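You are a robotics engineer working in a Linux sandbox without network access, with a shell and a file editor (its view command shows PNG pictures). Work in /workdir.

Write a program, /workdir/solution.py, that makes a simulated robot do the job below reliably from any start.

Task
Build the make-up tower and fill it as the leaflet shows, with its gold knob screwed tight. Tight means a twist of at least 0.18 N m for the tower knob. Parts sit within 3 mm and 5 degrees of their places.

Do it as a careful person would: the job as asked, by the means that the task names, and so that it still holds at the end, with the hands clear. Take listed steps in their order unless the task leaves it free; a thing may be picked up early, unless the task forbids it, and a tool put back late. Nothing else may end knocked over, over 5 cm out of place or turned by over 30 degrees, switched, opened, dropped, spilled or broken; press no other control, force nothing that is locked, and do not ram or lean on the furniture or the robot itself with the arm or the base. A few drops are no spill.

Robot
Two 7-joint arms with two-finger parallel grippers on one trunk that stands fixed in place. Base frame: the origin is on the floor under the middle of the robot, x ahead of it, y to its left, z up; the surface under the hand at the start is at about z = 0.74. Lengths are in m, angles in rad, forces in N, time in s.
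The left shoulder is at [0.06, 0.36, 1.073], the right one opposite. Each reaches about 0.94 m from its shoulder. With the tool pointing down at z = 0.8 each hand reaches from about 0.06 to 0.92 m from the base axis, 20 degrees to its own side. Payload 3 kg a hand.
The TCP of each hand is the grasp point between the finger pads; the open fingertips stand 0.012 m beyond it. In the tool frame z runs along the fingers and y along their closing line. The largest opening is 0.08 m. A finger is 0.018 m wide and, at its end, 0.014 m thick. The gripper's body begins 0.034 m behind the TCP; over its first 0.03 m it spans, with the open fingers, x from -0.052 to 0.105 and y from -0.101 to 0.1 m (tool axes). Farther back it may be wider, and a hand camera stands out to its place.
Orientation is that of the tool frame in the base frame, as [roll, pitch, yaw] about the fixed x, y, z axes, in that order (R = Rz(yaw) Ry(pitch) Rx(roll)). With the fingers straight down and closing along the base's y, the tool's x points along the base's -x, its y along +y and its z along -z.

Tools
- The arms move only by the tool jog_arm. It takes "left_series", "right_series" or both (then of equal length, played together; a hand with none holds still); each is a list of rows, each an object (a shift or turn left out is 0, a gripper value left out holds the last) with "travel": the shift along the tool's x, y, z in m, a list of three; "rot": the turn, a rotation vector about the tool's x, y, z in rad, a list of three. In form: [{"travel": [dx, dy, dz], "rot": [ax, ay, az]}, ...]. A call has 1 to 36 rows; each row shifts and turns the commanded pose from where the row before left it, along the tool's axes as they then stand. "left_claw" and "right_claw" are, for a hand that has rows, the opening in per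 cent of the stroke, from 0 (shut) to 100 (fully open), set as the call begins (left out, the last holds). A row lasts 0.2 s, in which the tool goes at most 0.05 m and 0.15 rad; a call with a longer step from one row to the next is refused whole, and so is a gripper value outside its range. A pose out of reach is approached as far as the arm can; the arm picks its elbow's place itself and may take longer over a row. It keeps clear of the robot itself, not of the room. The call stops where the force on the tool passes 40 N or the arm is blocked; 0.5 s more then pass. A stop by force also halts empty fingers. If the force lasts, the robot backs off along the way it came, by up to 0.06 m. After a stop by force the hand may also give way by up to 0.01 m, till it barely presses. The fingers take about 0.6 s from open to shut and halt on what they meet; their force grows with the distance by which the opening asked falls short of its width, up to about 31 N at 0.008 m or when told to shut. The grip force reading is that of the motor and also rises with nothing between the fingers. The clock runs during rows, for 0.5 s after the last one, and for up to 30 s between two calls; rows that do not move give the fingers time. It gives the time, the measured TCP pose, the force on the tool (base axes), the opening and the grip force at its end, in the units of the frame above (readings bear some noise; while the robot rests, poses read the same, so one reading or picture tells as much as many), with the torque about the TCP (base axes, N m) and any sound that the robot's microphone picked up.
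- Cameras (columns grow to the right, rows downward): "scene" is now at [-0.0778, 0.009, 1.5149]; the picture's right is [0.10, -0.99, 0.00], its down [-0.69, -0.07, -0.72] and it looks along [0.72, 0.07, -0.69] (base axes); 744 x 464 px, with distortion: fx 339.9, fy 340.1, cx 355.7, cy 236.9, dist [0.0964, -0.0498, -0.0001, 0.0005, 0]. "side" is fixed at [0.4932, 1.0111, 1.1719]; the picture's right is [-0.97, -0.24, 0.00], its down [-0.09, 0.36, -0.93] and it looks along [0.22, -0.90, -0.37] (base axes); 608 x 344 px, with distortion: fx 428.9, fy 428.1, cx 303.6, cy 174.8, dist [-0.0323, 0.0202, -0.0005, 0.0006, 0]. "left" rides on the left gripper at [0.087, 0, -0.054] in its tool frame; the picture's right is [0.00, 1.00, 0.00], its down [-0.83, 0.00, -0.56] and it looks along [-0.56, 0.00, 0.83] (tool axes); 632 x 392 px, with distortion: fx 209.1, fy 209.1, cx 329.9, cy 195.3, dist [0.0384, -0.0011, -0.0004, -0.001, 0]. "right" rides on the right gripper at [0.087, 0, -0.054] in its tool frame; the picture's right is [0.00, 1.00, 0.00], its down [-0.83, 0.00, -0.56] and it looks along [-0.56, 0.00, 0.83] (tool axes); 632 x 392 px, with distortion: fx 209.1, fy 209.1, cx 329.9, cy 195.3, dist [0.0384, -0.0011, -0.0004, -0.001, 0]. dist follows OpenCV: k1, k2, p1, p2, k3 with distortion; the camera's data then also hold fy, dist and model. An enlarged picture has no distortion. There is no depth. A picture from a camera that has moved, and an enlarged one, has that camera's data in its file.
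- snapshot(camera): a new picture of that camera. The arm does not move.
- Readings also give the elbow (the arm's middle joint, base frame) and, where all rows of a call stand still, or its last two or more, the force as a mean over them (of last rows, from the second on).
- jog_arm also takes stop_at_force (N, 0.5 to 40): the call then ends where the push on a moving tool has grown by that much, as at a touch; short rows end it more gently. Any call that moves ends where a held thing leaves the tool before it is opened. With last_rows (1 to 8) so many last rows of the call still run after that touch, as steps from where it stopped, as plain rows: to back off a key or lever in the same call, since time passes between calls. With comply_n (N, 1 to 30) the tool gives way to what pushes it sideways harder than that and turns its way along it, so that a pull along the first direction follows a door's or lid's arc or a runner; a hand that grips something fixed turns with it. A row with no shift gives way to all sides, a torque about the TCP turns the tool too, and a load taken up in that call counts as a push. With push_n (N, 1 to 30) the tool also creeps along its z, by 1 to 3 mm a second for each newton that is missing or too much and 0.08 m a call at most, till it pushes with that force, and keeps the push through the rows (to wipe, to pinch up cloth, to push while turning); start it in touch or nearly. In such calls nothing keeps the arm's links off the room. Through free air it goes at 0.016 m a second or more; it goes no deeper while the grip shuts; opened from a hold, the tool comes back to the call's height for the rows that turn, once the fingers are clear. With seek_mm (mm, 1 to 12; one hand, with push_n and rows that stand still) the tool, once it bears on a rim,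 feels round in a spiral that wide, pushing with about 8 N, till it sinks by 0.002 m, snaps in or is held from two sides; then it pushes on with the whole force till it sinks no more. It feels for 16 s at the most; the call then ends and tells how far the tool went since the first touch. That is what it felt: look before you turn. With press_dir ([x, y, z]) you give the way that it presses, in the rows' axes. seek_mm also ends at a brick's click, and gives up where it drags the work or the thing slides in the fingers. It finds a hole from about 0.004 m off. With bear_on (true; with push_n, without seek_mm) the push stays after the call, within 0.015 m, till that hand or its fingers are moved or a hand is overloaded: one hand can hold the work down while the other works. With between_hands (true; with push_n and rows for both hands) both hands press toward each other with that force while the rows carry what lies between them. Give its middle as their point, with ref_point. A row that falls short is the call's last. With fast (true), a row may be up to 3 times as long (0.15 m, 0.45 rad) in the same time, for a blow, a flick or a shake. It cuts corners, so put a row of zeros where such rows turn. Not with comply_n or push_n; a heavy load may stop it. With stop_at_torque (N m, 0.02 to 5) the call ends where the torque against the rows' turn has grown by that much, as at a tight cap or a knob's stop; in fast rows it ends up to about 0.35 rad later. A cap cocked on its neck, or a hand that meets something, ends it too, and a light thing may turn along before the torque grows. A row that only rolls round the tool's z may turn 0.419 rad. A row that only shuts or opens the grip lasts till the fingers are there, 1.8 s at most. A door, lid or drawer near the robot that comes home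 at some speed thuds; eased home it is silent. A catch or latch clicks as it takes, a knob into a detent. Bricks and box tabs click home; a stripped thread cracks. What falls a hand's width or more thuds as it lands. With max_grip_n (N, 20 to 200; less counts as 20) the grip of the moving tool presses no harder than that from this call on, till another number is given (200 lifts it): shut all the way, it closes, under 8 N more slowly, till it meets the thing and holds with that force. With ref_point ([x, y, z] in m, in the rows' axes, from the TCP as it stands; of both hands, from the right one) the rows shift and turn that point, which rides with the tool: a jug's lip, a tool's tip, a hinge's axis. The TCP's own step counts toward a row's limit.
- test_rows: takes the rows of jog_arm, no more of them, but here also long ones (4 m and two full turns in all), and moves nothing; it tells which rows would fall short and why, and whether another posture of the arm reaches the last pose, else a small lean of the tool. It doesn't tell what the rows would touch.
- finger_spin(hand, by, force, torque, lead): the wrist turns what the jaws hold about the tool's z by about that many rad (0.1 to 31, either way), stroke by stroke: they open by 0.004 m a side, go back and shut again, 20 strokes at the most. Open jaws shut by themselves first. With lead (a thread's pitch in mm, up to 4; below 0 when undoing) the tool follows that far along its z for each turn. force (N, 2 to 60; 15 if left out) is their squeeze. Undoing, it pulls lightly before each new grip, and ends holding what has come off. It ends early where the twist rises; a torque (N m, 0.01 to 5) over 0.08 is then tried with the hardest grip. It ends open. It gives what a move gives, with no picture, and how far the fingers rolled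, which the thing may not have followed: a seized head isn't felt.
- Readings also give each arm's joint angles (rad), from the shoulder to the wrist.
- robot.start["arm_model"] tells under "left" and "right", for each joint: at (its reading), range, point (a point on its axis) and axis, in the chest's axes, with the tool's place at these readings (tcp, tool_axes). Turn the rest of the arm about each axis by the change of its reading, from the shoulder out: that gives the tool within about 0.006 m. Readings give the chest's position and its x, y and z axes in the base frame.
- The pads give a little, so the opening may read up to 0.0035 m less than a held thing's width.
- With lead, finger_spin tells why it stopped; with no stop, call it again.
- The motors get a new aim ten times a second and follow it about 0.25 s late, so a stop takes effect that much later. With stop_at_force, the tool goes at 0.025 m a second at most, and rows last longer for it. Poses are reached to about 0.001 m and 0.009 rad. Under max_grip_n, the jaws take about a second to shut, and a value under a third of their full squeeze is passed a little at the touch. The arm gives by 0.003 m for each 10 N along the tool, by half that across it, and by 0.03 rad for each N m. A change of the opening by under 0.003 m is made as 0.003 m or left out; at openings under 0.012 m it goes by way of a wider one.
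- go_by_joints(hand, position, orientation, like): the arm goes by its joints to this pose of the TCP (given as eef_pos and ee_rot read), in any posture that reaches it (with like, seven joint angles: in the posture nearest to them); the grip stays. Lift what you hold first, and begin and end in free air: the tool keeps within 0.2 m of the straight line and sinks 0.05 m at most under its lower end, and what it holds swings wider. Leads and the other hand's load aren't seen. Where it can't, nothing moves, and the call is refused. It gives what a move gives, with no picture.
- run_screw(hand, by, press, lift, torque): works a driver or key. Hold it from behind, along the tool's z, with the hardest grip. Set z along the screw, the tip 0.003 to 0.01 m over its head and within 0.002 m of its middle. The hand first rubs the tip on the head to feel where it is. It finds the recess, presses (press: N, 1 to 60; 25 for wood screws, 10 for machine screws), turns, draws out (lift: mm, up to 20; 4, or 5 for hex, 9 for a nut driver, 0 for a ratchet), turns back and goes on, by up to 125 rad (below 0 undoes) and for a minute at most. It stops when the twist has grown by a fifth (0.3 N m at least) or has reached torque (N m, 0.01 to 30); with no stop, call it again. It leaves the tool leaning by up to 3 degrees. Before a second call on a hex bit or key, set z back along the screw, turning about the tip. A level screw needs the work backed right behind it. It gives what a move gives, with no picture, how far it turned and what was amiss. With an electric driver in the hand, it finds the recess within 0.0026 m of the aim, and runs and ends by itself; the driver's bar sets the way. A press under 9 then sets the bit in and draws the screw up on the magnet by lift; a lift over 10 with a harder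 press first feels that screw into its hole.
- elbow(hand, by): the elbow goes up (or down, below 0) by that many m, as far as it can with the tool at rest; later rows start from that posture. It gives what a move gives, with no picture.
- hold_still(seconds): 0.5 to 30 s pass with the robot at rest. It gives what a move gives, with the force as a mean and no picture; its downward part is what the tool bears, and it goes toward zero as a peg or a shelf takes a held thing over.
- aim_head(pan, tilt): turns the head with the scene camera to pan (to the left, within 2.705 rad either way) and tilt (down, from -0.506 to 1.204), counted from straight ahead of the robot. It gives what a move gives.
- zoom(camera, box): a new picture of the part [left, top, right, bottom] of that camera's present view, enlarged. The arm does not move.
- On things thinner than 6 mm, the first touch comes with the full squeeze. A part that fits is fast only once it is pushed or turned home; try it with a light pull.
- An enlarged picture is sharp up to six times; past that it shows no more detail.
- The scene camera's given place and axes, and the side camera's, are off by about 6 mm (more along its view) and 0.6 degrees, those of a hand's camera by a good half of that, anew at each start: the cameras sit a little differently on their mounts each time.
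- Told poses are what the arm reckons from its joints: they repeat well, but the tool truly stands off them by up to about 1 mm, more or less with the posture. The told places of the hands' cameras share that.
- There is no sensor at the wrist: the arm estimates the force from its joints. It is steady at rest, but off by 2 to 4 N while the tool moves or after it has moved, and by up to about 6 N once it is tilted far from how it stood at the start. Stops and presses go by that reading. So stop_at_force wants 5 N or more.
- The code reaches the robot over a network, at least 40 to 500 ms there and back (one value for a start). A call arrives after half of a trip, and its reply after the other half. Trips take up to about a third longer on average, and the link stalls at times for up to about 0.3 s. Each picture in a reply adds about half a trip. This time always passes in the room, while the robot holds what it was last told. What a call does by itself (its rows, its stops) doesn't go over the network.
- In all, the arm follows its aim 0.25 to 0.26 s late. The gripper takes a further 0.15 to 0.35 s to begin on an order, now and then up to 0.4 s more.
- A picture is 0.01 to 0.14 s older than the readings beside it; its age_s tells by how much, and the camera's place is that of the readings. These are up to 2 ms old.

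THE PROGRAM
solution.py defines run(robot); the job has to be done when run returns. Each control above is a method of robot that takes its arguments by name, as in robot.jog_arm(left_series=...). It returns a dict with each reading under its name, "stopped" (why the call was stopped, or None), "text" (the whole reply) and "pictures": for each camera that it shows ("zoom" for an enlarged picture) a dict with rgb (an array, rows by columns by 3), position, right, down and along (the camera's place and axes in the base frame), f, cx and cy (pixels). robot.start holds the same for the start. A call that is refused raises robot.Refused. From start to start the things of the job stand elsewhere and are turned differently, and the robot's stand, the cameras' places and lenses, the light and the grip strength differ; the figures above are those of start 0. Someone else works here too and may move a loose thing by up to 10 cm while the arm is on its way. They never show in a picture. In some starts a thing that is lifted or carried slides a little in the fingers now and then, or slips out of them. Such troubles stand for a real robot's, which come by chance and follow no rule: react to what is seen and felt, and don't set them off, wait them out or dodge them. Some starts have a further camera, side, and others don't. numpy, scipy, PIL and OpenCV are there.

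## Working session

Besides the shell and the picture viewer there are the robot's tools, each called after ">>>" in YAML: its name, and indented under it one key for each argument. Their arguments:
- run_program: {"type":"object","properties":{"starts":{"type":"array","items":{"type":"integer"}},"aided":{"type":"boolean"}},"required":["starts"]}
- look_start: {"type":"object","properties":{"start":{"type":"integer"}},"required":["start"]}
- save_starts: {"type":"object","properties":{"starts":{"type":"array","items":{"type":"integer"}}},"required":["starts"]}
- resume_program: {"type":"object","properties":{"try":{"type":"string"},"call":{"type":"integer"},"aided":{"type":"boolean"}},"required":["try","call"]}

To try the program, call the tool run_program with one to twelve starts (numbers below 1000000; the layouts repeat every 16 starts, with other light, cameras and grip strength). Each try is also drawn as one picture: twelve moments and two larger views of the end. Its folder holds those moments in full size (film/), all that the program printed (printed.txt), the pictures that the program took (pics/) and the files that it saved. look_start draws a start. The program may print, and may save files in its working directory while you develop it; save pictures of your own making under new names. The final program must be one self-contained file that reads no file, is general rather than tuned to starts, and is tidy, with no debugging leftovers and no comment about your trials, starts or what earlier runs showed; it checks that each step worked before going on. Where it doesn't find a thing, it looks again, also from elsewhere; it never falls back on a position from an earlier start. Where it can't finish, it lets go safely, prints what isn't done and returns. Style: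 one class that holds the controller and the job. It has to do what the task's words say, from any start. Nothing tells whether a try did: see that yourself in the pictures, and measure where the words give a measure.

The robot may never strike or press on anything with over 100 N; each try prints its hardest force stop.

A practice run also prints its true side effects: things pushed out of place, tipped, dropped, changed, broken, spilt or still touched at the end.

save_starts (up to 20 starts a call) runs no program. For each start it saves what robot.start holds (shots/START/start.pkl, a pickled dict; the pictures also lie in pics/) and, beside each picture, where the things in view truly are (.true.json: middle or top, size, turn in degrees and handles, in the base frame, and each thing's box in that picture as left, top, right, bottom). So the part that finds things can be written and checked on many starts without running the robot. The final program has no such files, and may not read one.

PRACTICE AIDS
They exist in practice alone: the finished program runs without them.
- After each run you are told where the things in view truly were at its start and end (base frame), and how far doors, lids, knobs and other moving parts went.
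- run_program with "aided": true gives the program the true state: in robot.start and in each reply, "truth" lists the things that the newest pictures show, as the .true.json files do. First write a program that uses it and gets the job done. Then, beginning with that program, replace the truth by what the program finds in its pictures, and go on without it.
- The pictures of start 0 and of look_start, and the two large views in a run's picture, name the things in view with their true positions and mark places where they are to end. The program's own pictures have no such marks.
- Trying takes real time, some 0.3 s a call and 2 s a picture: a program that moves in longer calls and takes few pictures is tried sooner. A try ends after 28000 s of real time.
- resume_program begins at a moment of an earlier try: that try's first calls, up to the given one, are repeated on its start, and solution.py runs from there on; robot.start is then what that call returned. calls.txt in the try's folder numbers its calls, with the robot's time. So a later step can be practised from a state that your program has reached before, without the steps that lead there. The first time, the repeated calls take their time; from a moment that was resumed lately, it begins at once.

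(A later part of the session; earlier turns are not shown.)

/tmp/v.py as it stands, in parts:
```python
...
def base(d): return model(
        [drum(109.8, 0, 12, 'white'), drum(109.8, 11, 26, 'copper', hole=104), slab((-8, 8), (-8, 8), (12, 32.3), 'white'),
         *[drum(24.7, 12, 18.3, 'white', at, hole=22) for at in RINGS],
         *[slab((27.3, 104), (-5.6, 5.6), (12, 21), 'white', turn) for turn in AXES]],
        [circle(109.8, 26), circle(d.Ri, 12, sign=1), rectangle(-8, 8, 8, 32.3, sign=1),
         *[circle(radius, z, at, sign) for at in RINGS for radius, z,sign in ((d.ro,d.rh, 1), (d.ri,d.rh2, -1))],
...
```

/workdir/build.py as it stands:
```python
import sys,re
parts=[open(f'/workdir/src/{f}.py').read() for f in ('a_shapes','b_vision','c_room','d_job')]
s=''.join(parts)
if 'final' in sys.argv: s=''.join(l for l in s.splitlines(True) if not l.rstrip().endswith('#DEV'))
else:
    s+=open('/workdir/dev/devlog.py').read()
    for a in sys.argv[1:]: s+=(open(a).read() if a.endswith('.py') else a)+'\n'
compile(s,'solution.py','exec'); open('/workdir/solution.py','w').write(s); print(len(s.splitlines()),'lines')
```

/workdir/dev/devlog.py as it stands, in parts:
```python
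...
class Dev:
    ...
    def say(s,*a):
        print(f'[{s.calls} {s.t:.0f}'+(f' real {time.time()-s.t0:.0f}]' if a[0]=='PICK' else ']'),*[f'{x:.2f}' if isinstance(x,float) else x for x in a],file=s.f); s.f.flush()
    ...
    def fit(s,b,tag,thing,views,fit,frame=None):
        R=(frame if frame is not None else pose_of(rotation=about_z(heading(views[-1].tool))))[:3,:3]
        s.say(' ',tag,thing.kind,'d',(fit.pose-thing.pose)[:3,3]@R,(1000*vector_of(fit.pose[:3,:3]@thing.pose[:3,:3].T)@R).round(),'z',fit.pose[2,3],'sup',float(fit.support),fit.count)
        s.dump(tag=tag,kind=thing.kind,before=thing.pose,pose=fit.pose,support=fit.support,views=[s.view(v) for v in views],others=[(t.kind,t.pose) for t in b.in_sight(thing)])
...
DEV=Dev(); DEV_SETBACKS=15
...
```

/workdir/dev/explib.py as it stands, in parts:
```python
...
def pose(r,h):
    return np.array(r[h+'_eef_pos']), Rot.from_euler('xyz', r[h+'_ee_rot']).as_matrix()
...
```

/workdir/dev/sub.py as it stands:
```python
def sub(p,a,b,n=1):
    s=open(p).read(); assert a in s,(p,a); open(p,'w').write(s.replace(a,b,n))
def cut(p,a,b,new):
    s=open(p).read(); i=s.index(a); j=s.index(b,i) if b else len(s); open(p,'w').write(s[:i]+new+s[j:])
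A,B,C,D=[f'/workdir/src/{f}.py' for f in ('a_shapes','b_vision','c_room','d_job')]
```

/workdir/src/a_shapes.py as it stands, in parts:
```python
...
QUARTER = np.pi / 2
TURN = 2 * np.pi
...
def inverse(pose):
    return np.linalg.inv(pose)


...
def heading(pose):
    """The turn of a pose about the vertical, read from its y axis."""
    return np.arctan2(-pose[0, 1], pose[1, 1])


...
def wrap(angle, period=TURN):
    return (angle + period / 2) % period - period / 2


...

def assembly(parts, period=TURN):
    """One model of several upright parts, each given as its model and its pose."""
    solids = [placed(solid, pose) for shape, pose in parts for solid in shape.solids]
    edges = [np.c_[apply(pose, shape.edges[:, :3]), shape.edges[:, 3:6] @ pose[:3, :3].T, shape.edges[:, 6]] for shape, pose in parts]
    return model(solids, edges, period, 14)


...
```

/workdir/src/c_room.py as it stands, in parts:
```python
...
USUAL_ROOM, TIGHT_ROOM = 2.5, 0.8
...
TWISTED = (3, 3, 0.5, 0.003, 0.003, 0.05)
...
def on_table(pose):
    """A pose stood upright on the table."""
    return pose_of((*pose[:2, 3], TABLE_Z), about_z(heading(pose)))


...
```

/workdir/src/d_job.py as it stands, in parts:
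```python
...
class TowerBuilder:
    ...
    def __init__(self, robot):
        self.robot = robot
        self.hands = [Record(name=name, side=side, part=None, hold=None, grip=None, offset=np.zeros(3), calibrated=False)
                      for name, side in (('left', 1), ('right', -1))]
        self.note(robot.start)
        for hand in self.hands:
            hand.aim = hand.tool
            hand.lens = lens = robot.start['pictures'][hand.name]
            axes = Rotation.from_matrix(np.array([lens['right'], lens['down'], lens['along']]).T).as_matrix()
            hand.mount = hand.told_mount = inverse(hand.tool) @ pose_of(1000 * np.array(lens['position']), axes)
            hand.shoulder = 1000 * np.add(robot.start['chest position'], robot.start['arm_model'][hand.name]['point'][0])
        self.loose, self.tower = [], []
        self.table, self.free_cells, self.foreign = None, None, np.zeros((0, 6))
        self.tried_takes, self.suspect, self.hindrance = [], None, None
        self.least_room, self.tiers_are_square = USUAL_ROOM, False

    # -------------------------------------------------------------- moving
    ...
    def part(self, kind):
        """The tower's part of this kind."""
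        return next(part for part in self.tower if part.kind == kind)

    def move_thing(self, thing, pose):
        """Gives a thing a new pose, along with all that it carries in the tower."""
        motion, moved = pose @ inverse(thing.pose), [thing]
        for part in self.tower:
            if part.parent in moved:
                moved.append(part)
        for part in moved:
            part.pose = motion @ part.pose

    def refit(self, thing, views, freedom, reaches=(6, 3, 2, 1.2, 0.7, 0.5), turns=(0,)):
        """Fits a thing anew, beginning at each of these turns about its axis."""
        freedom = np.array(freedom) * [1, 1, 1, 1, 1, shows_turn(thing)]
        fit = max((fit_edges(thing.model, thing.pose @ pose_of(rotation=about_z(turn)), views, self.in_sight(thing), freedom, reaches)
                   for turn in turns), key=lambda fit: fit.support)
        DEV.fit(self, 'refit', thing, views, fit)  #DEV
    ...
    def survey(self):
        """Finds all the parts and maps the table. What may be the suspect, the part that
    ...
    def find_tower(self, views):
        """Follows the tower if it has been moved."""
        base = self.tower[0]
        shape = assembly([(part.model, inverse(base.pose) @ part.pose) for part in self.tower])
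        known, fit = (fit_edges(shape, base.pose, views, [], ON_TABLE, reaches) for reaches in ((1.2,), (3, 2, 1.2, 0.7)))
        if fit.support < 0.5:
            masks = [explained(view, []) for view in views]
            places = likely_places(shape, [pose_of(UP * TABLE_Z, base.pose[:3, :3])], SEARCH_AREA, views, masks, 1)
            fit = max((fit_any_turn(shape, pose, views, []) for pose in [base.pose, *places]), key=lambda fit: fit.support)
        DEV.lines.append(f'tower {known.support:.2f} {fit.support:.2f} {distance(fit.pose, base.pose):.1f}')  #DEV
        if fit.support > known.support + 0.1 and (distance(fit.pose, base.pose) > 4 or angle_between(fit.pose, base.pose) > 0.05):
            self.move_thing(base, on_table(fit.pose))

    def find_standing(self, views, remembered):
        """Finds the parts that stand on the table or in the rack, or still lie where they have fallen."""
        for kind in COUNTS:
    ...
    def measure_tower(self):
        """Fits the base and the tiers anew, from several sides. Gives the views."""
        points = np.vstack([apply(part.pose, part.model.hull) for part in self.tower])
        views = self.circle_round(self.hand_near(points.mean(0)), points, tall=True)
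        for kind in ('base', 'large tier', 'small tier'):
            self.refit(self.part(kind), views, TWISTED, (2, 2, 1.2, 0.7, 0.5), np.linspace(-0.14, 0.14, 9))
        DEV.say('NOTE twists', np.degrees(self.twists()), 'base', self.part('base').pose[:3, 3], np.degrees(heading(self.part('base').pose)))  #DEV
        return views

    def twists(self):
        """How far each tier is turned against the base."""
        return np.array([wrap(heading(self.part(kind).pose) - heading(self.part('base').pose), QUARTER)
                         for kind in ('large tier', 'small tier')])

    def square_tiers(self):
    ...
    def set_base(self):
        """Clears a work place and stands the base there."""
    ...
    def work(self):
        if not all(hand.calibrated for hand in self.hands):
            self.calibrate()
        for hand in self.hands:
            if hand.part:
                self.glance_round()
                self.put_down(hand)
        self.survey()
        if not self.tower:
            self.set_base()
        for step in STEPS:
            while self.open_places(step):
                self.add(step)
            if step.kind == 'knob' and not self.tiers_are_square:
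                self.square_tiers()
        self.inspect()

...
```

```bash
cd /workdir && sed -n '195,305p' runs/027_start15/log.txt | grep -v "  jog.*{}  *$" | cut -c1-210 | head -90; cat dev/t10.py | head -40
```

```text
[226 478]   refit large tier d [ 0.02  0.24 -0.02] [-0.  0. -4.] z 821.86 sup 0.89 144
[228 483]   jog r 10 [725. -33. 876.] err [-0.31 -0.18  0.35] [ 2. -2. -3.] F [-1.  -0.7  0.1] gap 15.20 {'orce': 10} 
[228 483]  PRESS bottle [-0.2  -0.28 -1.15] [-2. -2.  3.] F [-1.  -0.7  0.1]
[229 484]   jog r 1 [725. -33. 876.] err [-0.41 -0.08  0.25] [ 4. -0. -3.] F [-1.5 -0.4 -0.4] gap 25.30 {'claw': 31.2} 
[232 488]   refit bottle d [-0.4  -0.68 -0.08] [ 5. -7.  0.] z 827.10 sup 0.97 149
[232 488 real 624] PICK bottle right [ 738. -207.  740.] -> [632.  61. 827.] h 38.50 None leans 0.00 0.00 tools 0.00 0.00 cost 1.01 tilt 0.00 yaws 1.04 3.14
[233 492]   jog r 11 [ 738. -207.  832.] err [-0.   -0.16 -0.62] [ 3. -2. -4.] F [-1.   0.4  1. ] gap 25.30 {'claw': 31.2} 
[235 494]   around knob [ 633. -300.] 0.00
[236 494]   refit bottle d [-0.48  0.88 -0.07] [-0. -2.  0.] z 740.34 sup 0.98 167
[237 498]   jog r 7 [ 737. -207.  791.] err [ 0.35 -0.02 -0.16] [ 3. -0. -2.] F [-0.8  0.2  0.1] gap 25.30 {'orce': 9} 
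[239 500]   refit bottle d [ 0.66 -0.05 -0.13] [ 0. -1.  0.] z 740.21 sup 0.95 159
[240 502]   jog r 1 [ 737. -207.  791.] err [ 0.25 -0.12 -0.4 ] [ 1. -0. -2.] F [-1.   0.8 -0.9] gap 15.00 {'ip_n': 28, 'claw': 0.0} 
[240 502] NOTE SHIFT [59.13 47.98  0.  ]
[243 509]   around pot [711. 327.] 0.11
[244 509]   refit large tier d [ 0.96  4.89 -0.42] [ 7. -3. 19.] z 821.43 sup 0.21 270
[244 509] SETBACK the large tier is not where it was
[245 512]   jog l 1 [ 440.  380. 1151.] err [ 0.3 -0.3  0.5] [-4. -0.  2.] F [0. 0. 0.] gap 79.60 {'claw': 100.0} 
[248 520]   elbow before r [ -31. -294. 1379.] [-0.41 -0.59  0.29  2.41  0.17  1.3  -0.22] [-0.07 -0.96  0.19] 
[249 522]   elbow after r [ -38. -355. 1384.] [-0.05 -0.56 -0.    2.42 -0.01  1.29 -0.05] [ 0.13 -0.46 -0.31] 
[250 524]   jog l 6 [ 580.  300. 1120.] err [-0.3  -0.5  -0.28] [-6.  2.  2.] F [-1.   0.3  1.2] gap 79.60 {'claw': 100.0} 
[253 525] survey tower 0.18 0.55 76.6 sma56/86 (56/86) rac57/95 (57/95) 33/97|-9/36|-34/52 35/95|-10/38|-25/64 34/92|-4/32|-26/68 43/94|-6/21|-5/51 pot69/90 pot69/85 pot63/89 pot72/78 (72/78) lip62/89 lip56/90 
[254 536]   jog l 6 [ 440.  380. 1150.] err [ 0.5  -0.6   0.32] [-2. -0.  2.] F [ 0.4 -2.2 -0.2] gap 79.60 {'claw': 100.0} 
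[257 541]   around lipstick [ 651. -221.] 0.11
[257 541]   around lipstick [ 756. -318.] 0.00
[258 541]   grip bottle d [ 0.06 -0.04 -0.05] [ 0. -1. -0.] z 819.85 sup 0.93 129
[259 547]   jog r 10 [ 597. -393.  795.] err [ 0.15 -0.13  0.31] [ 2. -0. -2.] F [-1.1  1.2 -1.6] gap 15.00 {'orce': 9} 
[261 548]   grip bottle d [ 0.04 -0.04 -0.04] [ 0. -1. -0.] z 745.37 sup 0.99 129
[263 552]   jog r 13 [ 597. -393.  775.] err [ 0.25 -0.23 15.21] [ 2. -0. -2.] F [-0.7 -0.9  0.2] gap 15.00 {'orce': 10} stopped in row 5 (right hand): the force on the tool passed its limit at 40 N (the readin
[263 552]  PRESS bottle [ 0.03 -0.42  0.21] [-2. -0.  2.] F [-1.13 -0.14  0.2 ]
[264 554]   jog r 1 [ 597. -393.  790.] err [0.1 0.  0. ] [-0.  0. -0.] F [-0.7 -0.6  0. ] gap 25.10 {'claw': 31.2} 
[267 558]   refit bottle d [-0.41  0.08  0.2 ] [-0. -1.  0.] z 740.20 sup 0.98 167
[268 561]   jog l 6 [ 580.  300. 1120.] err [ 0.1  -0.6  -0.28] [-6.  2.  2.] F [-0.6  1.3 -0.3] gap 79.60 {'claw': 100.0} 
[269 563]   jog r 9 [ 580. -300. 1120.] err [0.43 0.34 0.79] [5. 2. 2.] F [ 0.   0.8 -1.1] gap 80.00 {'claw': 100.0} 
[274 565] survey tower 0.52 0.54 0.3 sma68/84 (67/84) rac58/95 (58/95) 35/96|-5/38|-34/52 35/95|-9/40|-33/59 35/94|-12/34|-27/67 43/97|0/20|-5/56 pot79/89 pot75/90 pot77/86 pot71/82 (74/78) lip61/84 lip58/80 li
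[274 565 real 725] PICK bottle right [ 597. -393.  740.] -> [637.  64. 827.] h 38.50 None leans 0.00 0.00 tools 0.00 0.00 cost 0.96 tilt 0.00 yaws 0.79 3.04
[275 581]   jog l 6 [ 440.  380. 1150.] err [0.4  0.3  0.22] [-2. -0.  2.] F [ 0.6 -0.1  1. ] gap 79.60 {'claw': 100.0} 
[276 584]   jog r 9 [ 597. -393.  832.] err [-0.21  0.02 -0.26] [-5.  0.  4.] F [-1.   0.7 -0.3] gap 24.90 {'claw': 31.2} 
[278 585]   around lipstick [ 755. -318.] 0.00
[278 585]   around lipstick [ 651. -220.] 0.00
[278 585]   around knob [ 633. -300.] 0.00
[279 585]   refit bottle d [0.34 0.05 0.21] [ 0. -1. -0.] z 740.27 sup 0.98 166
[280 590]   jog r 7 [ 598. -393.  791.] err [ 0.32  0.29 -0.28] [-5.  1.  5.] F [ 0.3 -0.4  0.5] gap 24.90 {'orce': 9} 
[282 591]   refit bottle d [ 0.04 -0.03  0.  ] [ 0. -1. -0.] z 740.27 sup 0.96 159
[283 594]   jog r 1 [ 598. -393.  791.] err [ 0.12  0.39 -0.28] [-4.  1. -4.] F [-2.   0.   1.2] gap 15.00 {'ip_n': 28, 'claw': 0.0} 
[286 601]   around pot [631. 159.] -0.35
[287 601]   refit large tier d [ 0.59 -0.26  0.09] [-4.  2. -0.] z 821.95 sup 0.52 283
[288 601]   grip bottle d [ 0.09 -0.29  0.06] [-6. -3.  0.] z 850.73 sup 0.99 130
[289 605]   jog r 4 [636.  65. 891.] err [ 0.02 -0.24 -0.74] [-1.  1.  3.] F [-0.2 -0.1 -0.9] gap 15.00 {'orce': 9} 
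[291 606]   grip bottle d [ 0.07 -0.16 -0.03] [-3. -1.  0.] z 840.24 sup 0.95 129
[291 606]   refit large tier d [ 0.22  0.03 -0.18] [-1. -1. 16.] z 821.77 sup 0.61 144
[293 612]   jog r 10 [635.  64. 876.] err [-0.29  1.41  6.44] [3. 6. 0.] F [-2.   0.8  1.9] gap 15.00 {'orce': 10} stopped in row 10 (right hand): the force on the tool changed by as much as was asked; the comm
[293 612]  PRESS bottle [ 0.13 -1.51  4.94] [-3.  6. -0.] F [ 2.06 -0.63  1.9 ]
[296 615]   grip bottle d [ 0.07 -0.14  0.  ] [-3. -2. -0.] z 839.68 sup 0.95 129
[296 615]   refit large tier d [ 0.02  0.93 -0.45] [ 1.  3. -2.] z 821.32 sup 0.26 144
[296 615] SETBACK the large tier is not where it was
[298 624]   jog l 6 [ 580.  300. 1120.] err [ 0.   -0.2   0.42] [-6.  2.  2.] F [-0.9 -0.7 -0.7] gap 79.60 {'claw': 100.0} 
[301 626] survey tower 0.41 0.53 1.5 sma56/88 (57/87) rac57/95 (57/95) 35/99|-4/39|-34/51 35/96|-7/39|-32/63 35/94|-6/31|-28/74 42/94|-1/21|-7/49 pot68/89 pot64/90 pot69/83 pot71/79 (71/78) lip55/92 lip54/90 li
[302 636]   jog l 6 [ 440.  380. 1150.] err [ 0.2  -0.3   0.32] [-4.  2.  2.] F [ 1.2 -0.4  0.4] gap 79.60 {'claw': 100.0} 
[305 641]   around lipstick [ 756. -319.] 0.00
[305 641]   around lipstick [ 689. -282.] 0.09
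[306 641]   grip bottle d [ 0.16 -0.15 -0.03] [-2. -2.  0.] z 819.85 sup 0.94 129
[307 646]   jog r 10 [ 598. -392.  795.] err [-1.23 -0.41 -0.03] [-4.  7. -0.] F [-0.4 -0.3  0.2] gap 15.00 {'orce': 9} 
[309 648]   grip bottle d [ 0.15 -0.12 -0.03] [-1. -2.  0.] z 745.15 sup 0.98 129
[311 652]   jog r 13 [ 598. -392.  775.] err [ 0.07 -0.31 15.27] [-2.  3.  1.] F [-0.8  0.3 -0.5] gap 15.00 {'orce': 10} stopped in row 8 (right hand): the force on the tool changed by as much as was asked; the
[311 652]  PRESS bottle [-0.32 -0.19  0.28] [ 2.  3. -1.] F [-0.35  0.78 -0.5 ]
[312 654]   jog r 1 [ 598. -393.  790.] err [0. 0. 0.] [ 0.  0. -0.] F [-0.9  0.5 -0.8] gap 25.10 {'claw': 31.2} 
[315 657]   refit bottle d [-0.27  0.01  0.37] [ 1. -1.  0.] z 740.37 sup 0.99 166
[316 660]   jog l 6 [ 580.  300. 1120.] err [-0.3  -0.9  -0.58] [-6.  2.  2.] F [-0.6  1.  -0.2] gap 79.60 {'claw': 100.0} 
[317 663]   jog r 9 [ 580. -300. 1120.] err [-0.17 -0.26 -0.01] [ 2. -2. -2.] F [-1.2  0.3 -0.3] gap 80.00 {'claw': 100.0} 
[322 665] survey tower 0.41 0.51 1.5 sma65/86 (64/86) rac58/95 (58/95) 33/99|-12/46|-34/48 33/95|-10/43|-34/63 33/94|-10/34|-22/70 43/97|-1/27|-5/52 pot75/88 pot78/84 pot78/83 pot76/77 (72/75) lip60/86 lip56/81
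[322 665 real 851] PICK bottle right [ 789. -447.  741.] -> [635.  64. 827.] h 38.50 None leans 0.00 0.00 tools 0.00 0.00 cost 0.97 tilt 0.00 yaws 0.79 3.05
[323 681]   jog l 6 [ 440.  380. 1150.] err [0.1  0.   0.22] [-4. -2.  2.] F [ 1.7 -0.6 -1.1] gap 79.60 {'claw': 100.0} 
[324 684]   jog r 11 [ 789. -447.  832.] err [-0.51 -0.12 -0.44] [-2. -2. -0.] F [-2.   0.1 -0.2] gap 25.10 {'claw': 31.2} 
[326 686]   around bottle [ 903. -426.] 0.02
[326 686]   around bottle [ 598. -393.] 0.00
[327 686]   refit bottle d [-0.28  0.15 -0.18] [ 0. -2.  0.] z 740.47 sup 0.99 167
[328 690]   jog r 7 [ 789. -447.  791.] err [-0.15  0.14 -0.28] [-1. -2. -0.] F [-0.7 -0.4  0.5] gap 25.10 {'orce': 9} 
[330 692]   refit bottle d [ 0.26 -0.21 -0.31] [-0. -1.  0.] z 740.16 sup 0.94 159
[331 694]   jog r 1 [ 789. -447.  791.] err [-0.15  0.14 -0.18] [-1. -2. -0.] F [-0.7 -0.3  0.3] gap 15.20 {'ip_n': 28, 'claw': 0.0} 
[332 700]   elbow before r [ 320. -266. 1247.] [ 0.18  0.79  0.59  1.48 -0.47  1.02 -2.17] [ 0.02 -0.04  1.43] 
[333 702]   elbow after r [ 291. -226. 1262.] [ 0.46  0.7   0.22  1.49 -0.16  0.96 -2.33] [ 0.22 -0.04  1.13] 
[335 703]   around pot [631. 159.] -0.37
[336 703]   refit large tier d [-0.29  2.8  -1.23] [ 6.  1. 22.] z 820.54 sup 0.44 266
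[337 703]   grip bottle d [ 0.11 -0.36  0.14] [-8. -3. -0.] z 852.40 sup 0.94 130
[338 708]   jog r 5 [634.  60. 890.] err [ 0.53 -0.53  0.28] [ 2. -5.  4.] F [-1.2 -0.5 -0.2] gap 15.20 {'orce': 9} 
[340 709]   grip bottle d [ 0.13 -0.21  0.09] [-5. -3. -0.] z 839.75 sup 0.96 130
[340 709]   refit large tier d [ 0.23 -0.   -0.27] [ 0. -2.  9.] z 820.27 sup 0.52 147
[342 714]   jog r 10 [634.  60. 875.] err [-0.18  0.24  1.69] [ 2.  0. -0.] F [-2.   0.6  2.7] gap 15.20 {'orce': 10} 
[342 714]  PRESS bottle [ 0.19 -0.33  0.19] [-2.  0.  0.] F [ 2.03 -0.48  2.7 ]
[344 717]   jog r 1 [634.  60. 876.] err [-0.18  0.04  0.1 ] [ 0.  0. -0.] F [-1.2  0.4  0.1] gap 25.30 {'claw': 31.2} 
exec(open('/workdir/dev/rl.py').read())
def state(name,i=-1):
    r=Run(name); e=[e for e in r.L if e['tag']=='state'][i]; b=fake(r.H)
    b.loose=[make_thing(*t) for t in e['loose']]; b.tower=[make_thing(*t) for t in e['tower']]; b.foreign=e['foreign']; b.free_cells=e['free']
    return r,b
if __name__=='__main__':
  for name,kind,i in (('016_start7','lipstick',-1),('016_start6','pot',-1),('015_start3','divider',0)):
    try: r,b=state(name,i)
    except Exception as ex: print(name,ex); continue
    print(name)
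    for t in b.tower: print('  ',t.kind,t.pose[:3,3],round(np.degrees(heading(t.pose)),1),round(lean(t.pose),3))
    step=[s for s in STEPS if s.kind==kind][0]; goals=b.open_places(step); th=b.loose_of(kind)[0]; walls=b.walls(th); hold=HOLDS[kind]; pts=hand_points(hold.opening)
    print('loose',[(t.kind,t.pose[:3,3].round()) for t in b.loose])
    for g in goals:
        best=[]
        for hand in b.hands:
            for tilt in TILTS[:7]:
                for grip in grips_of(th.model,hold,tilt):
                    for turn in turns_of(th.model):
                        tool=g@turn@grip
                        best.append((round(min(clearance(arm_points(hand,tool,pts),walls),99),1),round(spare_reach(hand,tool)),round(wrist_roll(hand,tool),1),hand.name,tilt,round(heading(tool),2)))
        print(g[:3,3],sorted(best)[::-1][:3])
```

```bash
cd /workdir && cat > /tmp/p3.py <<'EOF'
import sys; sys.path.insert(0,'/workdir/dev')
from sub import *
sub(D,'''        shape = assembly([(part.model, inverse(base.pose) @ part.pose) for part in self.tower])
''','''        shape = assembly([(part.model, inverse(base.pose) @ part.pose) for part in self.tower], QUARTER)
''')
sub(A,'def assembly(parts, period=TURN):','def assembly(parts, period):')
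sub(D,'''            self.move_thing(base, on_table(fit.pose))

''','''            self.move_thing(base, on_table(fit.pose))
            self.tower_has_moved = True

''')
sub(D,'''        self.least_room, self.tiers_are_square = USUAL_ROOM, False
''','''        self.least_room, self.tiers_are_square, self.tower_has_moved = USUAL_ROOM, False, False
''')
sub(D,'''        for kind in ('base', 'large tier', 'small tier'):
            self.refit(self.part(kind), views, TWISTED, (2, 2, 1.2, 0.7, 0.5), np.linspace(-0.14, 0.14, 9))
        DEV.say('NOTE twists', np.degrees(self.twists()), 'base', self.part('base').pose[:3, 3], np.degrees(heading(self.part('base').pose)))  #DEV
        return views

    def twists(self):
        """How far each tier is turned against the base."""
        return np.array([wrap(heading(self.part(kind).pose) - heading(self.part('base').pose), QUARTER)
                         for kind in ('large tier', 'small tier')])
''','''        for part in self.tower:
            if part.kind in ('base', 'large tier', 'small tier'):
                self.refit(part, views, TWISTED, (2, 2, 1.2, 0.7, 0.5), np.linspace(-0.14, 0.14, 9))
        DEV.say('NOTE twists', np.degrees(self.twists()), 'base', self.part('base').pose[:3, 3], np.degrees(heading(self.part('base').pose)))  #DEV
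        self.tower_has_moved = False
        return views

    def twists(self):
        """How far each tier is turned against the base."""
        return np.array([wrap(heading(part.pose) - heading(self.tower[0].pose), QUARTER) for part in self.tower if 'tier' in part.kind])
''')
sub(D,'''        self.survey()
        if not self.tower:
            self.set_base()
''','''        self.survey()
        if not self.tower:
            self.set_base()
        elif self.tower_has_moved:
            self.measure_tower()
''')
EOF
python /tmp/p3.py && python build.py "DEV_SETBACKS=14"
```

```text
2175 lines
```

>>> run_program:
  starts: [51,52,53,54,55,56,57,58]

```text
start 51: the program ran to its end; ended at 1295 s after 682 calls; force stops 0; side effects: none; picture: runs/028_start51/film.png
truly, at the start (base frame, m): tower base middle [0.778, -0.075, 0.757], turned -105.0 degrees; cream pot middle [0.777, 0.319, 0.76], turned -102.0 degrees; divider middle [0.676, 0.34, 0.771], turned 6.0 degrees; cream pot middle [0.6, 0.169, 0.76], turned -113.0 degrees; divider middle [0.68, 0.305, 0.771], turned 6.0 degrees; cream pot middle [0.585, 0.266, 0.76], turned -91.0 degrees; divider middle [0.683, 0.271, 0.771], turned 6.0 degrees; cream pot middle [0.677, 0.11, 0.76], turned -44.0 degrees; divider middle [0.686, 0.236, 0.771], turned 6.0 degrees; tower column middle [0.689, -0.501, 0.784], turned 34.0 degrees; large tier middle [0.846, 0.178, 0.791], turned -88.0 degrees; small tier middle [0.808, -0.331, 0.755], turned -177.0 degrees; serum bottle middle [0.683, -0.325, 0.767], turned 155.0 degrees; black lipstick middle [0.62, -0.409, 0.774], turned 161.0 degrees; serum bottle middle [0.615, -0.358, 0.767], turned -83.0 degrees; black lipstick middle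 [0.741, -0.426, 0.774], turned 40.0 degrees
truly, at the end (base frame, m): tower base middle [0.672, -0.006, 0.757], turned -90.0 degrees; cream pot middle [0.719, 0.041, 0.772], turned 138.0 degrees; divider middle [0.606, -0.006, 0.775], turned 0.0 degrees; cream pot middle [0.626, -0.053, 0.772], turned -162.0 degrees; divider middle [0.738, -0.006, 0.775], turned 0.0 degrees; cream pot middle [0.719, -0.053, 0.772], turned -122.0 degrees; divider middle [0.673, -0.071, 0.775], turned -90.0 degrees; cream pot middle [0.625, 0.041, 0.772], turned -31.0 degrees; divider middle [0.673, 0.059, 0.775], turned -90.0 degrees; tower column middle [0.672, -0.006, 0.796], turned 90.0 degrees; large tier middle [0.672, -0.005, 0.873], turned -180.0 degrees; small tier middle [0.672, -0.006, 0.899], turned 90.0 degrees; serum bottle middle [0.625, 0.041, 0.854], turned -70.0 degrees; black lipstick middle [0.672, -0.04, 0.923], turned -153.0 degrees; serum bottle middle [0.718, 0.041, 0.854], turned -143.0 degrees; black lipstick middle [0.637, -0.006, 0.923], turned -6.0 degrees
Setback: the pot is not where it was.
The tower is built and filled, and its knob is tight.

start 52: the program ran to its end; ended at 1648 s after 734 calls; force stops 0; side effects: none; picture: runs/028_start52/film.png
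truly, at the start (base frame, m): tower base middle [0.757, 0.067, 0.757], turned -93.0 degrees; cream pot middle [0.703, 0.623, 0.76], turned -98.0 degrees; divider middle [0.637, 0.518, 0.771], turned 2.0 degrees; cream pot middle [0.61, 0.29, 0.76], turned -124.0 degrees; divider middle [0.638, 0.483, 0.771], turned 2.0 degrees; cream pot middle [0.695, 0.236, 0.76], turned 165.0 degrees; divider middle [0.639, 0.448, 0.771], turned 2.0 degrees; cream pot middle [0.752, 0.483, 0.76], turned -140.0 degrees; divider middle [0.64, 0.413, 0.771], turned 2.0 degrees; tower column middle [0.922, -0.27, 0.784], turned -85.0 degrees; large tier middle [0.84, 0.345, 0.791], turned -90.0 degrees; small tier middle [0.816, -0.233, 0.755], turned -114.0 degrees; serum bottle middle [0.642, -0.378, 0.767], turned 155.0 degrees; black lipstick middle [0.632, -0.14, 0.774], turned 132.0 degrees; serum bottle middle [0.753, -0.404, 0.767], turned 168.0 degrees; black lipstick middle [0.852, -0.1, 0.774], turned 16.0 degrees
truly, at the end (base frame, m): tower base middle [0.663, 0.023, 0.757], turned -90.0 degrees; cream pot middle [0.71, 0.07, 0.772], turned 119.0 degrees; divider middle [0.663, 0.089, 0.775], turned -90.0 degrees; cream pot middle [0.616, -0.024, 0.772], turned 147.0 degrees; divider middle [0.664, -0.043, 0.775], turned -90.0 degrees; cream pot middle [0.616, 0.07, 0.772], turned -179.0 degrees; divider middle [0.728, 0.023, 0.775], turned 0.0 degrees; cream pot middle [0.709, -0.023, 0.772], turned -154.0 degrees; divider middle [0.597, 0.022, 0.775], turned 0.0 degrees; tower column middle [0.663, 0.023, 0.796], turned -90.0 degrees; large tier middle [0.663, 0.022, 0.873], turned -91.0 degrees; small tier middle [0.816, -0.233, 0.755], turned -114.0 degrees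; serum bottle middle [0.654, -0.472, 0.767], turned 142.0 degrees; black lipstick middle [0.632, -0.14, 0.774], turned 132.0 degrees; serum bottle middle [0.718, -0.388, 0.767], turned 167.0 degrees; black lipstick middle [0.852, -0.1, 0.774], turned 16.0 degrees
Setback: the pot has slipped out of the fingers.
Setback: the divider has slipped out of the fingers.
Setback: the divider has slipped out of the fingers.
Setback: the bottle has slipped out of the fingers.
Setback: the right hand was stopped on its way down: stopped in row 10 (right hand): the force on the tool changed by as much as was asked; the commanded pose now lies on the row's line, as far along as the tool got.
Setback: the right hand was stopped on its way: out of reach.
Setback: the right hand was stopped on its way: stopped in row 5 (right hand): the arm was blocked (forearm on something outside); the commanded pose is now the measured one.
Setback: the right hand was stopped on its way: stopped in row 5 (right hand): the arm was blocked (forearm on something outside); the commanded pose is now the measured one.
Setback: the right hand was stopped on its way: stopped in row 5 (right hand): the arm was blocked (forearm on something outside); the commanded pose is now the measured one.
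Setback: the right hand was stopped on its way: stopped in row 5 (right hand): the arm was blocked (forearm on something outside); the commanded pose is now the measured one.
Setback: the right hand was stopped on its way: stopped in row 5 (right hand): the arm was blocked (forearm on something outside); the commanded pose is now the measured one.
Setback: the right hand was stopped on its way: stopped in row 5 (right hand): the arm was blocked (forearm on something outside); the commanded pose is now the measured one.
Setback: the right hand was stopped on its way: stopped in row 5 (right hand): the arm was blocked (forearm on something outside); the commanded pose is now the measured one.
Not done: 3 x bottle not in place, 1 x small tier not in place, 1 x knob not in place, 4 x lipstick not in place.

start 53: the program ran to its end; ended at 1436 s after 838 calls; force stops 0; side effects: none; picture: runs/028_start53/film.png
truly, at the start (base frame, m): tower base middle [0.663, 0.01, 0.757], turned -130.0 degrees; cream pot middle [0.878, 0.152, 0.76], turned 44.0 degrees; divider middle [0.617, 0.35, 0.771], turned 3.0 degrees; cream pot middle [0.898, 0.279, 0.76], turned -115.0 degrees; divider middle [0.618, 0.315, 0.771], turned 3.0 degrees; cream pot middle [0.744, 0.25, 0.76], turned -111.0 degrees; divider middle [0.62, 0.28, 0.771], turned 3.0 degrees; cream pot middle [0.663, 0.537, 0.76], turned -134.0 degrees; divider middle [0.622, 0.245, 0.771], turned 3.0 degrees; tower column middle [0.658, -0.276, 0.784], turned -14.0 degrees; large tier middle [0.832, 0.429, 0.791], turned 171.0 degrees; small tier middle [0.845, -0.253, 0.755], turned -99.0 degrees; serum bottle middle [0.725, -0.338, 0.767], turned -159.0 degrees; black lipstick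 middle [0.599, -0.336, 0.774], turned -121.0 degrees; serum bottle middle [0.854, -0.488, 0.767], turned 14.0 degrees; black lipstick middle [0.62, -0.182, 0.774], turned -80.0 degrees
truly, at the end (base frame, m): tower base middle [0.658, -0.002, 0.757], turned -90.0 degrees; cream pot middle [0.705, -0.049, 0.772], turned 29.0 degrees; divider middle [0.658, -0.068, 0.775], turned -90.0 degrees; cream pot middle [0.705, 0.044, 0.772], turned 140.0 degrees; divider middle [0.592, -0.002, 0.775], turned 0.0 degrees; cream pot middle [0.611, -0.049, 0.772], turned 174.0 degrees; divider middle [0.723, -0.002, 0.775], turned 0.0 degrees; cream pot middle [0.611, 0.045, 0.772], turned -147.0 degrees; divider middle [0.658, 0.064, 0.775], turned -90.0 degrees; tower column middle [0.658, -0.002, 0.796], turned 1.0 degrees; large tier middle [0.658, -0.002, 0.873], turned 90.0 degrees; small tier middle [0.658, -0.002, 0.899], turned 0.0 degrees; serum bottle middle [0.612, 0.044, 0.854], turned -25.0 degrees; black lipstick middle [0.657, -0.037, 0.923], turned -78.0 degrees; serum bottle middle [0.611, -0.048, 0.854], turned 73.0 degrees; black lipstick middle [0.658, 0.032, 0.923], turned -51.0 degrees
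Setback: the left camera does not see the base where it was.
Setback: the left camera does not see the base where it was.
Setback: the left camera does not see the base where it was.
Setback: the left camera does not see the base where it was.
Setback: the left camera does not see the base where it was.
Setback: the left camera does not see the base where it was.
Setback: the left camera does not see the base where it was.
Setback: the left camera does not see the base where it was.
Setback: the left camera does not see the base where it was.
The tower is built and filled, and its knob is tight.

start 54: the program ran to its end; ended at 1251 s after 650 calls; force stops 0; side effects: none; picture: runs/028_start54/film.png
truly, at the start (base frame, m): tower base middle [0.786, 0.076, 0.757], turned -100.0 degrees; cream pot middle [0.598, 0.266, 0.76], turned 73.0 degrees; divider middle [0.62, 0.559, 0.771], turned 32.0 degrees; cream pot middle [0.586, 0.018, 0.76], turned 100.0 degrees; divider middle [0.639, 0.529, 0.771], turned 32.0 degrees; cream pot middle [0.8, 0.494, 0.76], turned -145.0 degrees; divider middle [0.657, 0.499, 0.771], turned 32.0 degrees; cream pot middle [0.708, 0.29, 0.76], turned -63.0 degrees; divider middle [0.676, 0.47, 0.771], turned 32.0 degrees; tower column middle [0.926, -0.266, 0.784], turned 31.0 degrees; large tier middle [0.844, 0.312, 0.791], turned -88.0 degrees; small tier middle [0.894, -0.138, 0.755], turned -7.0 degrees; serum bottle middle [0.777, -0.201, 0.767], turned -20.0 degrees; black lipstick middle [0.591, 0.08, 0.774], turned 53.0 degrees; serum bottle middle [0.721, -0.11, 0.767], turned 31.0 degrees; black lipstick middle [0.867, -0.299, 0.774], turned 97.0 degrees
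truly, at the end (base frame, m): tower base middle [0.657, 0.033, 0.757], turned -90.0 degrees; cream pot middle [0.611, -0.014, 0.772], turned -2.0 degrees; divider middle [0.657, -0.033, 0.775], turned -90.0 degrees; cream pot middle [0.611, 0.08, 0.772], turned 101.0 degrees; divider middle [0.658, 0.099, 0.775], turned -90.0 degrees; cream pot middle [0.704, -0.014, 0.772], turned -160.0 degrees; divider middle [0.723, 0.032, 0.775], turned 0.0 degrees; cream pot middle [0.705, 0.079, 0.772], turned 162.0 degrees; divider middle [0.592, 0.033, 0.775], turned 0.0 degrees; tower column middle [0.657, 0.032, 0.796], turned -2.0 degrees; large tier middle [0.657, 0.032, 0.873], turned -91.0 degrees; small tier middle [0.657, 0.032, 0.899], turned -91.0 degrees; serum bottle middle [0.704, -0.014, 0.854], turned -80.0 degrees; black lipstick middle [0.657, -0.002, 0.923], turned 37.0 degrees; serum bottle middle [0.704, 0.078, 0.854], turned -90.0 degrees; black lipstick middle [0.622, 0.033, 0.923], turned 81.0 degrees
The tower is built and filled, and its knob is tight.

start 55: the program ran to its end; ended at 3865 s after 1315 calls; force stops 0; side effects: mt column on the floor; picture: runs/028_start55/film.png
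truly, at the start (base frame, m): tower base middle [0.769, 0.129, 0.757], turned -87.0 degrees; cream pot middle [0.618, 0.394, 0.76], turned -115.0 degrees; divider middle [0.642, 0.568, 0.771], turned 14.0 degrees; cream pot middle [0.575, 0.309, 0.76], turned -71.0 degrees; divider middle [0.651, 0.534, 0.771], turned 14.0 degrees; cream pot middle [0.801, 0.33, 0.76], turned -89.0 degrees; divider middle [0.659, 0.5, 0.771], turned 14.0 degrees; cream pot middle [0.706, 0.305, 0.76], turned -47.0 degrees; divider middle [0.667, 0.466, 0.771], turned 14.0 degrees; tower column middle [0.595, 0.109, 0.784], turned -68.0 degrees; large tier middle [0.944, 0.491, 0.791], turned 110.0 degrees; small tier middle [0.876, -0.107, 0.755], turned -64.0 degrees; serum bottle middle [0.853, -0.341, 0.767], turned 139.0 degrees; black lipstick middle [0.645, -0.051, 0.774], turned -3.0 degrees; serum bottle middle [0.696, -0.315, 0.767], turned 159.0 degrees; black lipstick middle [0.712, -0.194, 0.774], turned 125.0 degrees
truly, at the end (base frame, m): tower base middle [0.658, 0.093, 0.757], turned -90.0 degrees; cream pot middle [0.705, 0.046, 0.772], turned -130.0 degrees; divider middle [0.659, 0.026, 0.775], turned -90.0 degrees; cream pot middle [0.705, 0.139, 0.772], turned -161.0 degrees; divider middle [0.658, 0.159, 0.775], turned -90.0 degrees; cream pot middle [0.611, 0.14, 0.772], turned -89.0 degrees; divider middle [0.724, 0.093, 0.775], turned 0.0 degrees; cream pot middle [0.611, 0.046, 0.772], turned -137.0 degrees; divider middle [0.592, 0.092, 0.775], turned 0.0 degrees; tower column middle [0.218, -0.529, 0.016], turned -85.0 degrees; large tier middle [0.944, 0.491, 0.791], turned 110.0 degrees; small tier middle [0.876, -0.107, 0.755], turned -64.0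 degrees; serum bottle middle [0.853, -0.341, 0.767], turned 139.0 degrees; black lipstick middle [0.645, -0.051, 0.774], turned -3.0 degrees; serum bottle middle [0.696, -0.315, 0.767], turned 159.0 degrees; black lipstick middle [0.712, -0.194, 0.774], turned 125.0 degrees
Setback: the column has slipped out of the fingers.
Setback: the pot is not where it was.
Setback: no column is to be seen.
Setback: no column is to be seen.
Setback: no column is to be seen.
Setback: no column is to be seen.
Setback: no column is to be seen.
Setback: no column is to be seen.
Setback: no column is to be seen.
Setback: no column is to be seen.
Setback: no column is to be seen.
Setback: no column is to be seen.
Not done: 1 x column not in place, 1 x large tier not in place, 4 x bottle not in place, 1 x small tier not in place, 1 x knob not in place, 4 x lipstick not in place.

start 56: the program ran to its end; ended at 1253 s after 699 calls; force stops 0; side effects: none; picture: runs/028_start56/film.png
truly, at the start (base frame, m): tower base middle [0.82, -0.022, 0.757], turned -94.0 degrees; cream pot middle [0.696, 0.205, 0.76], turned -13.0 degrees; divider middle [0.671, 0.401, 0.771], turned 1.0 degrees; cream pot middle [0.65, 0.075, 0.76], turned 74.0 degrees; divider middle [0.672, 0.366, 0.771], turned 1.0 degrees; cream pot middle [0.804, 0.39, 0.76], turned 43.0 degrees; divider middle [0.672, 0.331, 0.771], turned 1.0 degrees; cream pot middle [0.628, -0.06, 0.76], turned -58.0 degrees; divider middle [0.673, 0.296, 0.771], turned 1.0 degrees; tower column middle [0.648, -0.354, 0.784], turned -28.0 degrees; large tier middle [0.84, 0.245, 0.791], turned -90.0 degrees; small tier middle [0.944, -0.297, 0.755], turned -86.0 degrees; serum bottle middle [0.624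, -0.27, 0.767], turned -66.0 degrees; black lipstick middle [0.711, -0.253, 0.774], turned -134.0 degrees; serum bottle middle [0.666, -0.17, 0.767], turned -135.0 degrees; black lipstick middle [0.872, -0.466, 0.774], turned -132.0 degrees
truly, at the end (base frame, m): tower base middle [0.668, 0.017, 0.757], turned 0.0 degrees; cream pot middle [0.622, 0.063, 0.772], turned 2.0 degrees; divider middle [0.668, -0.049, 0.775], turned -90.0 degrees; cream pot middle [0.714, 0.065, 0.772], turned 13.0 degrees; divider middle [0.733, 0.017, 0.775], turned 0.0 degrees; cream pot middle [0.715, -0.03, 0.772], turned 43.0 degrees; divider middle [0.603, 0.017, 0.775], turned 0.0 degrees; cream pot middle [0.622, -0.029, 0.772], turned -119.0 degrees; divider middle [0.668, 0.083, 0.775], turned -90.0 degrees; tower column middle [0.668, 0.017, 0.796], turned -2.0 degrees; large tier middle [0.668, 0.017, 0.873], turned 180.0 degrees; small tier middle [0.668, 0.017, 0.899], turned -90.0 degrees; serum bottle middle [0.715, -0.029, 0.854], turned -126.0 degrees; black lipstick middle [0.668, -0.018, 0.923], turned -102.0 degrees; serum bottle middle [0.621, -0.03, 0.854], turned -151.0 degrees; black lipstick middle [0.633, 0.017, 0.923], turned -132.0 degrees
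The tower is built and filled, and its knob is tight.

start 57: the program ran to its end; ended at 1194 s after 644 calls; force stops 0; side effects: none; picture: runs/028_start57/film.png
truly, at the start (base frame, m): tower base middle [0.803, 0.048, 0.757], turned -81.0 degrees; cream pot middle [0.824, 0.466, 0.76], turned -9.0 degrees; divider middle [0.668, 0.475, 0.771], turned -5.0 degrees; cream pot middle [0.571, 0.347, 0.76], turned -4.0 degrees; divider middle [0.665, 0.44, 0.771], turned -5.0 degrees; cream pot middle [0.707, 0.291, 0.76], turned -102.0 degrees; divider middle [0.662, 0.405, 0.771], turned -5.0 degrees; cream pot middle [0.621, 0.169, 0.76], turned -53.0 degrees; divider middle [0.659, 0.37, 0.771], turned -5.0 degrees; tower column middle [0.643, -0.141, 0.784], turned 57.0 degrees; large tier middle [0.84, 0.295, 0.791], turned -90.0 degrees; small tier middle [0.813, -0.231, 0.755], turned 118.0 degrees; serum bottle middle [0.7, -0.264, 0.767], turned 54.0 degrees; black lipstick middle [0.695, -0.337, 0.774], turned 178.0 degrees; serum bottle middle [0.627, -0.315, 0.767], turned 80.0 degrees; black lipstick middle [0.74, -0.34, 0.774], turned 75.0 degrees
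truly, at the end (base frame, m): tower base middle [0.673, 0.007, 0.757], turned 180.0 degrees; cream pot middle [0.719, -0.039, 0.772], turned -25.0 degrees; divider middle [0.673, -0.059, 0.775], turned -90.0 degrees; cream pot middle [0.72, 0.054, 0.772], turned -79.0 degrees; divider middle [0.673, 0.073, 0.775], turned -90.0 degrees; cream pot middle [0.627, -0.039, 0.772], turned 152.0 degrees; divider middle [0.607, 0.007, 0.775], turned 0.0 degrees; cream pot middle [0.627, 0.054, 0.772], turned -37.0 degrees; divider middle [0.738, 0.007, 0.775], turned 0.0 degrees; tower column middle [0.673, 0.008, 0.796], turned 0.0 degrees; large tier middle [0.673, 0.008, 0.873], turned -180.0 degrees; small tier middle [0.672, 0.008, 0.899], turned -180.0 degrees; serum bottle middle [0.719, -0.038, 0.854], turned -6.0 degrees; black lipstick middle [0.706, 0.008, 0.923], turned 132.0 degrees; serum bottle middle [0.626, -0.039, 0.854], turned 81.0 degrees; black lipstick middle [0.672, 0.042, 0.923], turned 135.0 degrees
Setback: the pot is not where it was.
The tower is built and filled, and its knob is tight.

start 58: the program ran to its end; ended at 3026 s after 1376 calls; force stops 0; side effects: none; picture: runs/028_start58/film.png
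truly, at the start (base frame, m): tower base middle [0.794, -0.092, 0.757], turned 85.0 degrees; cream pot middle [0.627, 0.148, 0.76], turned -85.0 degrees; divider middle [0.677, 0.371, 0.771], turned 1.0 degrees; cream pot middle [0.813, 0.437, 0.76], turned 73.0 degrees; divider middle [0.678, 0.336, 0.771], turned 1.0 degrees; cream pot middle [0.697, 0.12, 0.76], turned 42.0 degrees; divider middle [0.678, 0.301, 0.771], turned 1.0 degrees; cream pot middle [0.613, 0.062, 0.76], turned -70.0 degrees; divider middle [0.679, 0.266, 0.771], turned 1.0 degrees; tower column middle [0.635, -0.173, 0.784], turned 24.0 degrees; large tier middle [0.841, 0.214, 0.791], turned -86.0 degrees; small tier middle [0.92, -0.381, 0.755], turned -92.0 degrees; serum bottle middle [0.823, -0.391, 0.767], turned -82.0 degrees; black lipstick middle [0.751, -0.573, 0.774], turned 144.0 degrees; serum bottle middle [0.643, -0.073, 0.767], turned 85.0 degrees; black lipstick middle [0.599, -0.253, 0.774], turned 93.0 degrees
truly, at the end (base frame, m): tower base middle [0.658, -0.033, 0.757], turned 90.0 degrees; cream pot middle [0.611, 0.014, 0.772], turned -71.0 degrees; divider middle [0.723, -0.033, 0.775], turned 0.0 degrees; cream pot middle [0.704, -0.079, 0.772], turned 53.0 degrees; divider middle [0.592, -0.032, 0.775], turned 0.0 degrees; cream pot middle [0.704, 0.014, 0.772], turned -34.0 degrees; divider middle [0.658, -0.099, 0.775], turned -90.0 degrees; cream pot middle [0.611, -0.079, 0.772], turned -129.0 degrees; divider middle [0.659, 0.033, 0.775], turned -90.0 degrees; tower column middle [0.658, -0.033, 0.796], turned 180.0 degrees; large tier middle [0.659, -0.033, 0.873], turned 180.0 degrees; small tier middle [0.659, -0.034, 0.899], turned 0.0 degrees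; serum bottle middle [0.613, 0.013, 0.854], turned -35.0 degrees; black lipstick middle [0.623, -0.034, 0.923], turned 115.0 degrees; serum bottle middle [0.705, -0.08, 0.854], turned -20.0 degrees; black lipstick middle [0.693, -0.034, 0.923], turned 5.0 degrees
Setback: the column has slipped out of the fingers.
Setback: the pot has slipped out of the fingers.
Setback: the pot has slipped out of the fingers.
Setback: the divider has slipped out of the fingers.
Setback: the bottle has slipped out of the fingers.
Setback: the bottle has slipped out of the fingers.
Setback: the lipstick has slipped out of the fingers.
Setback: no lipstick is to be seen.
The tower is built and filled, and its knob is tight.
```

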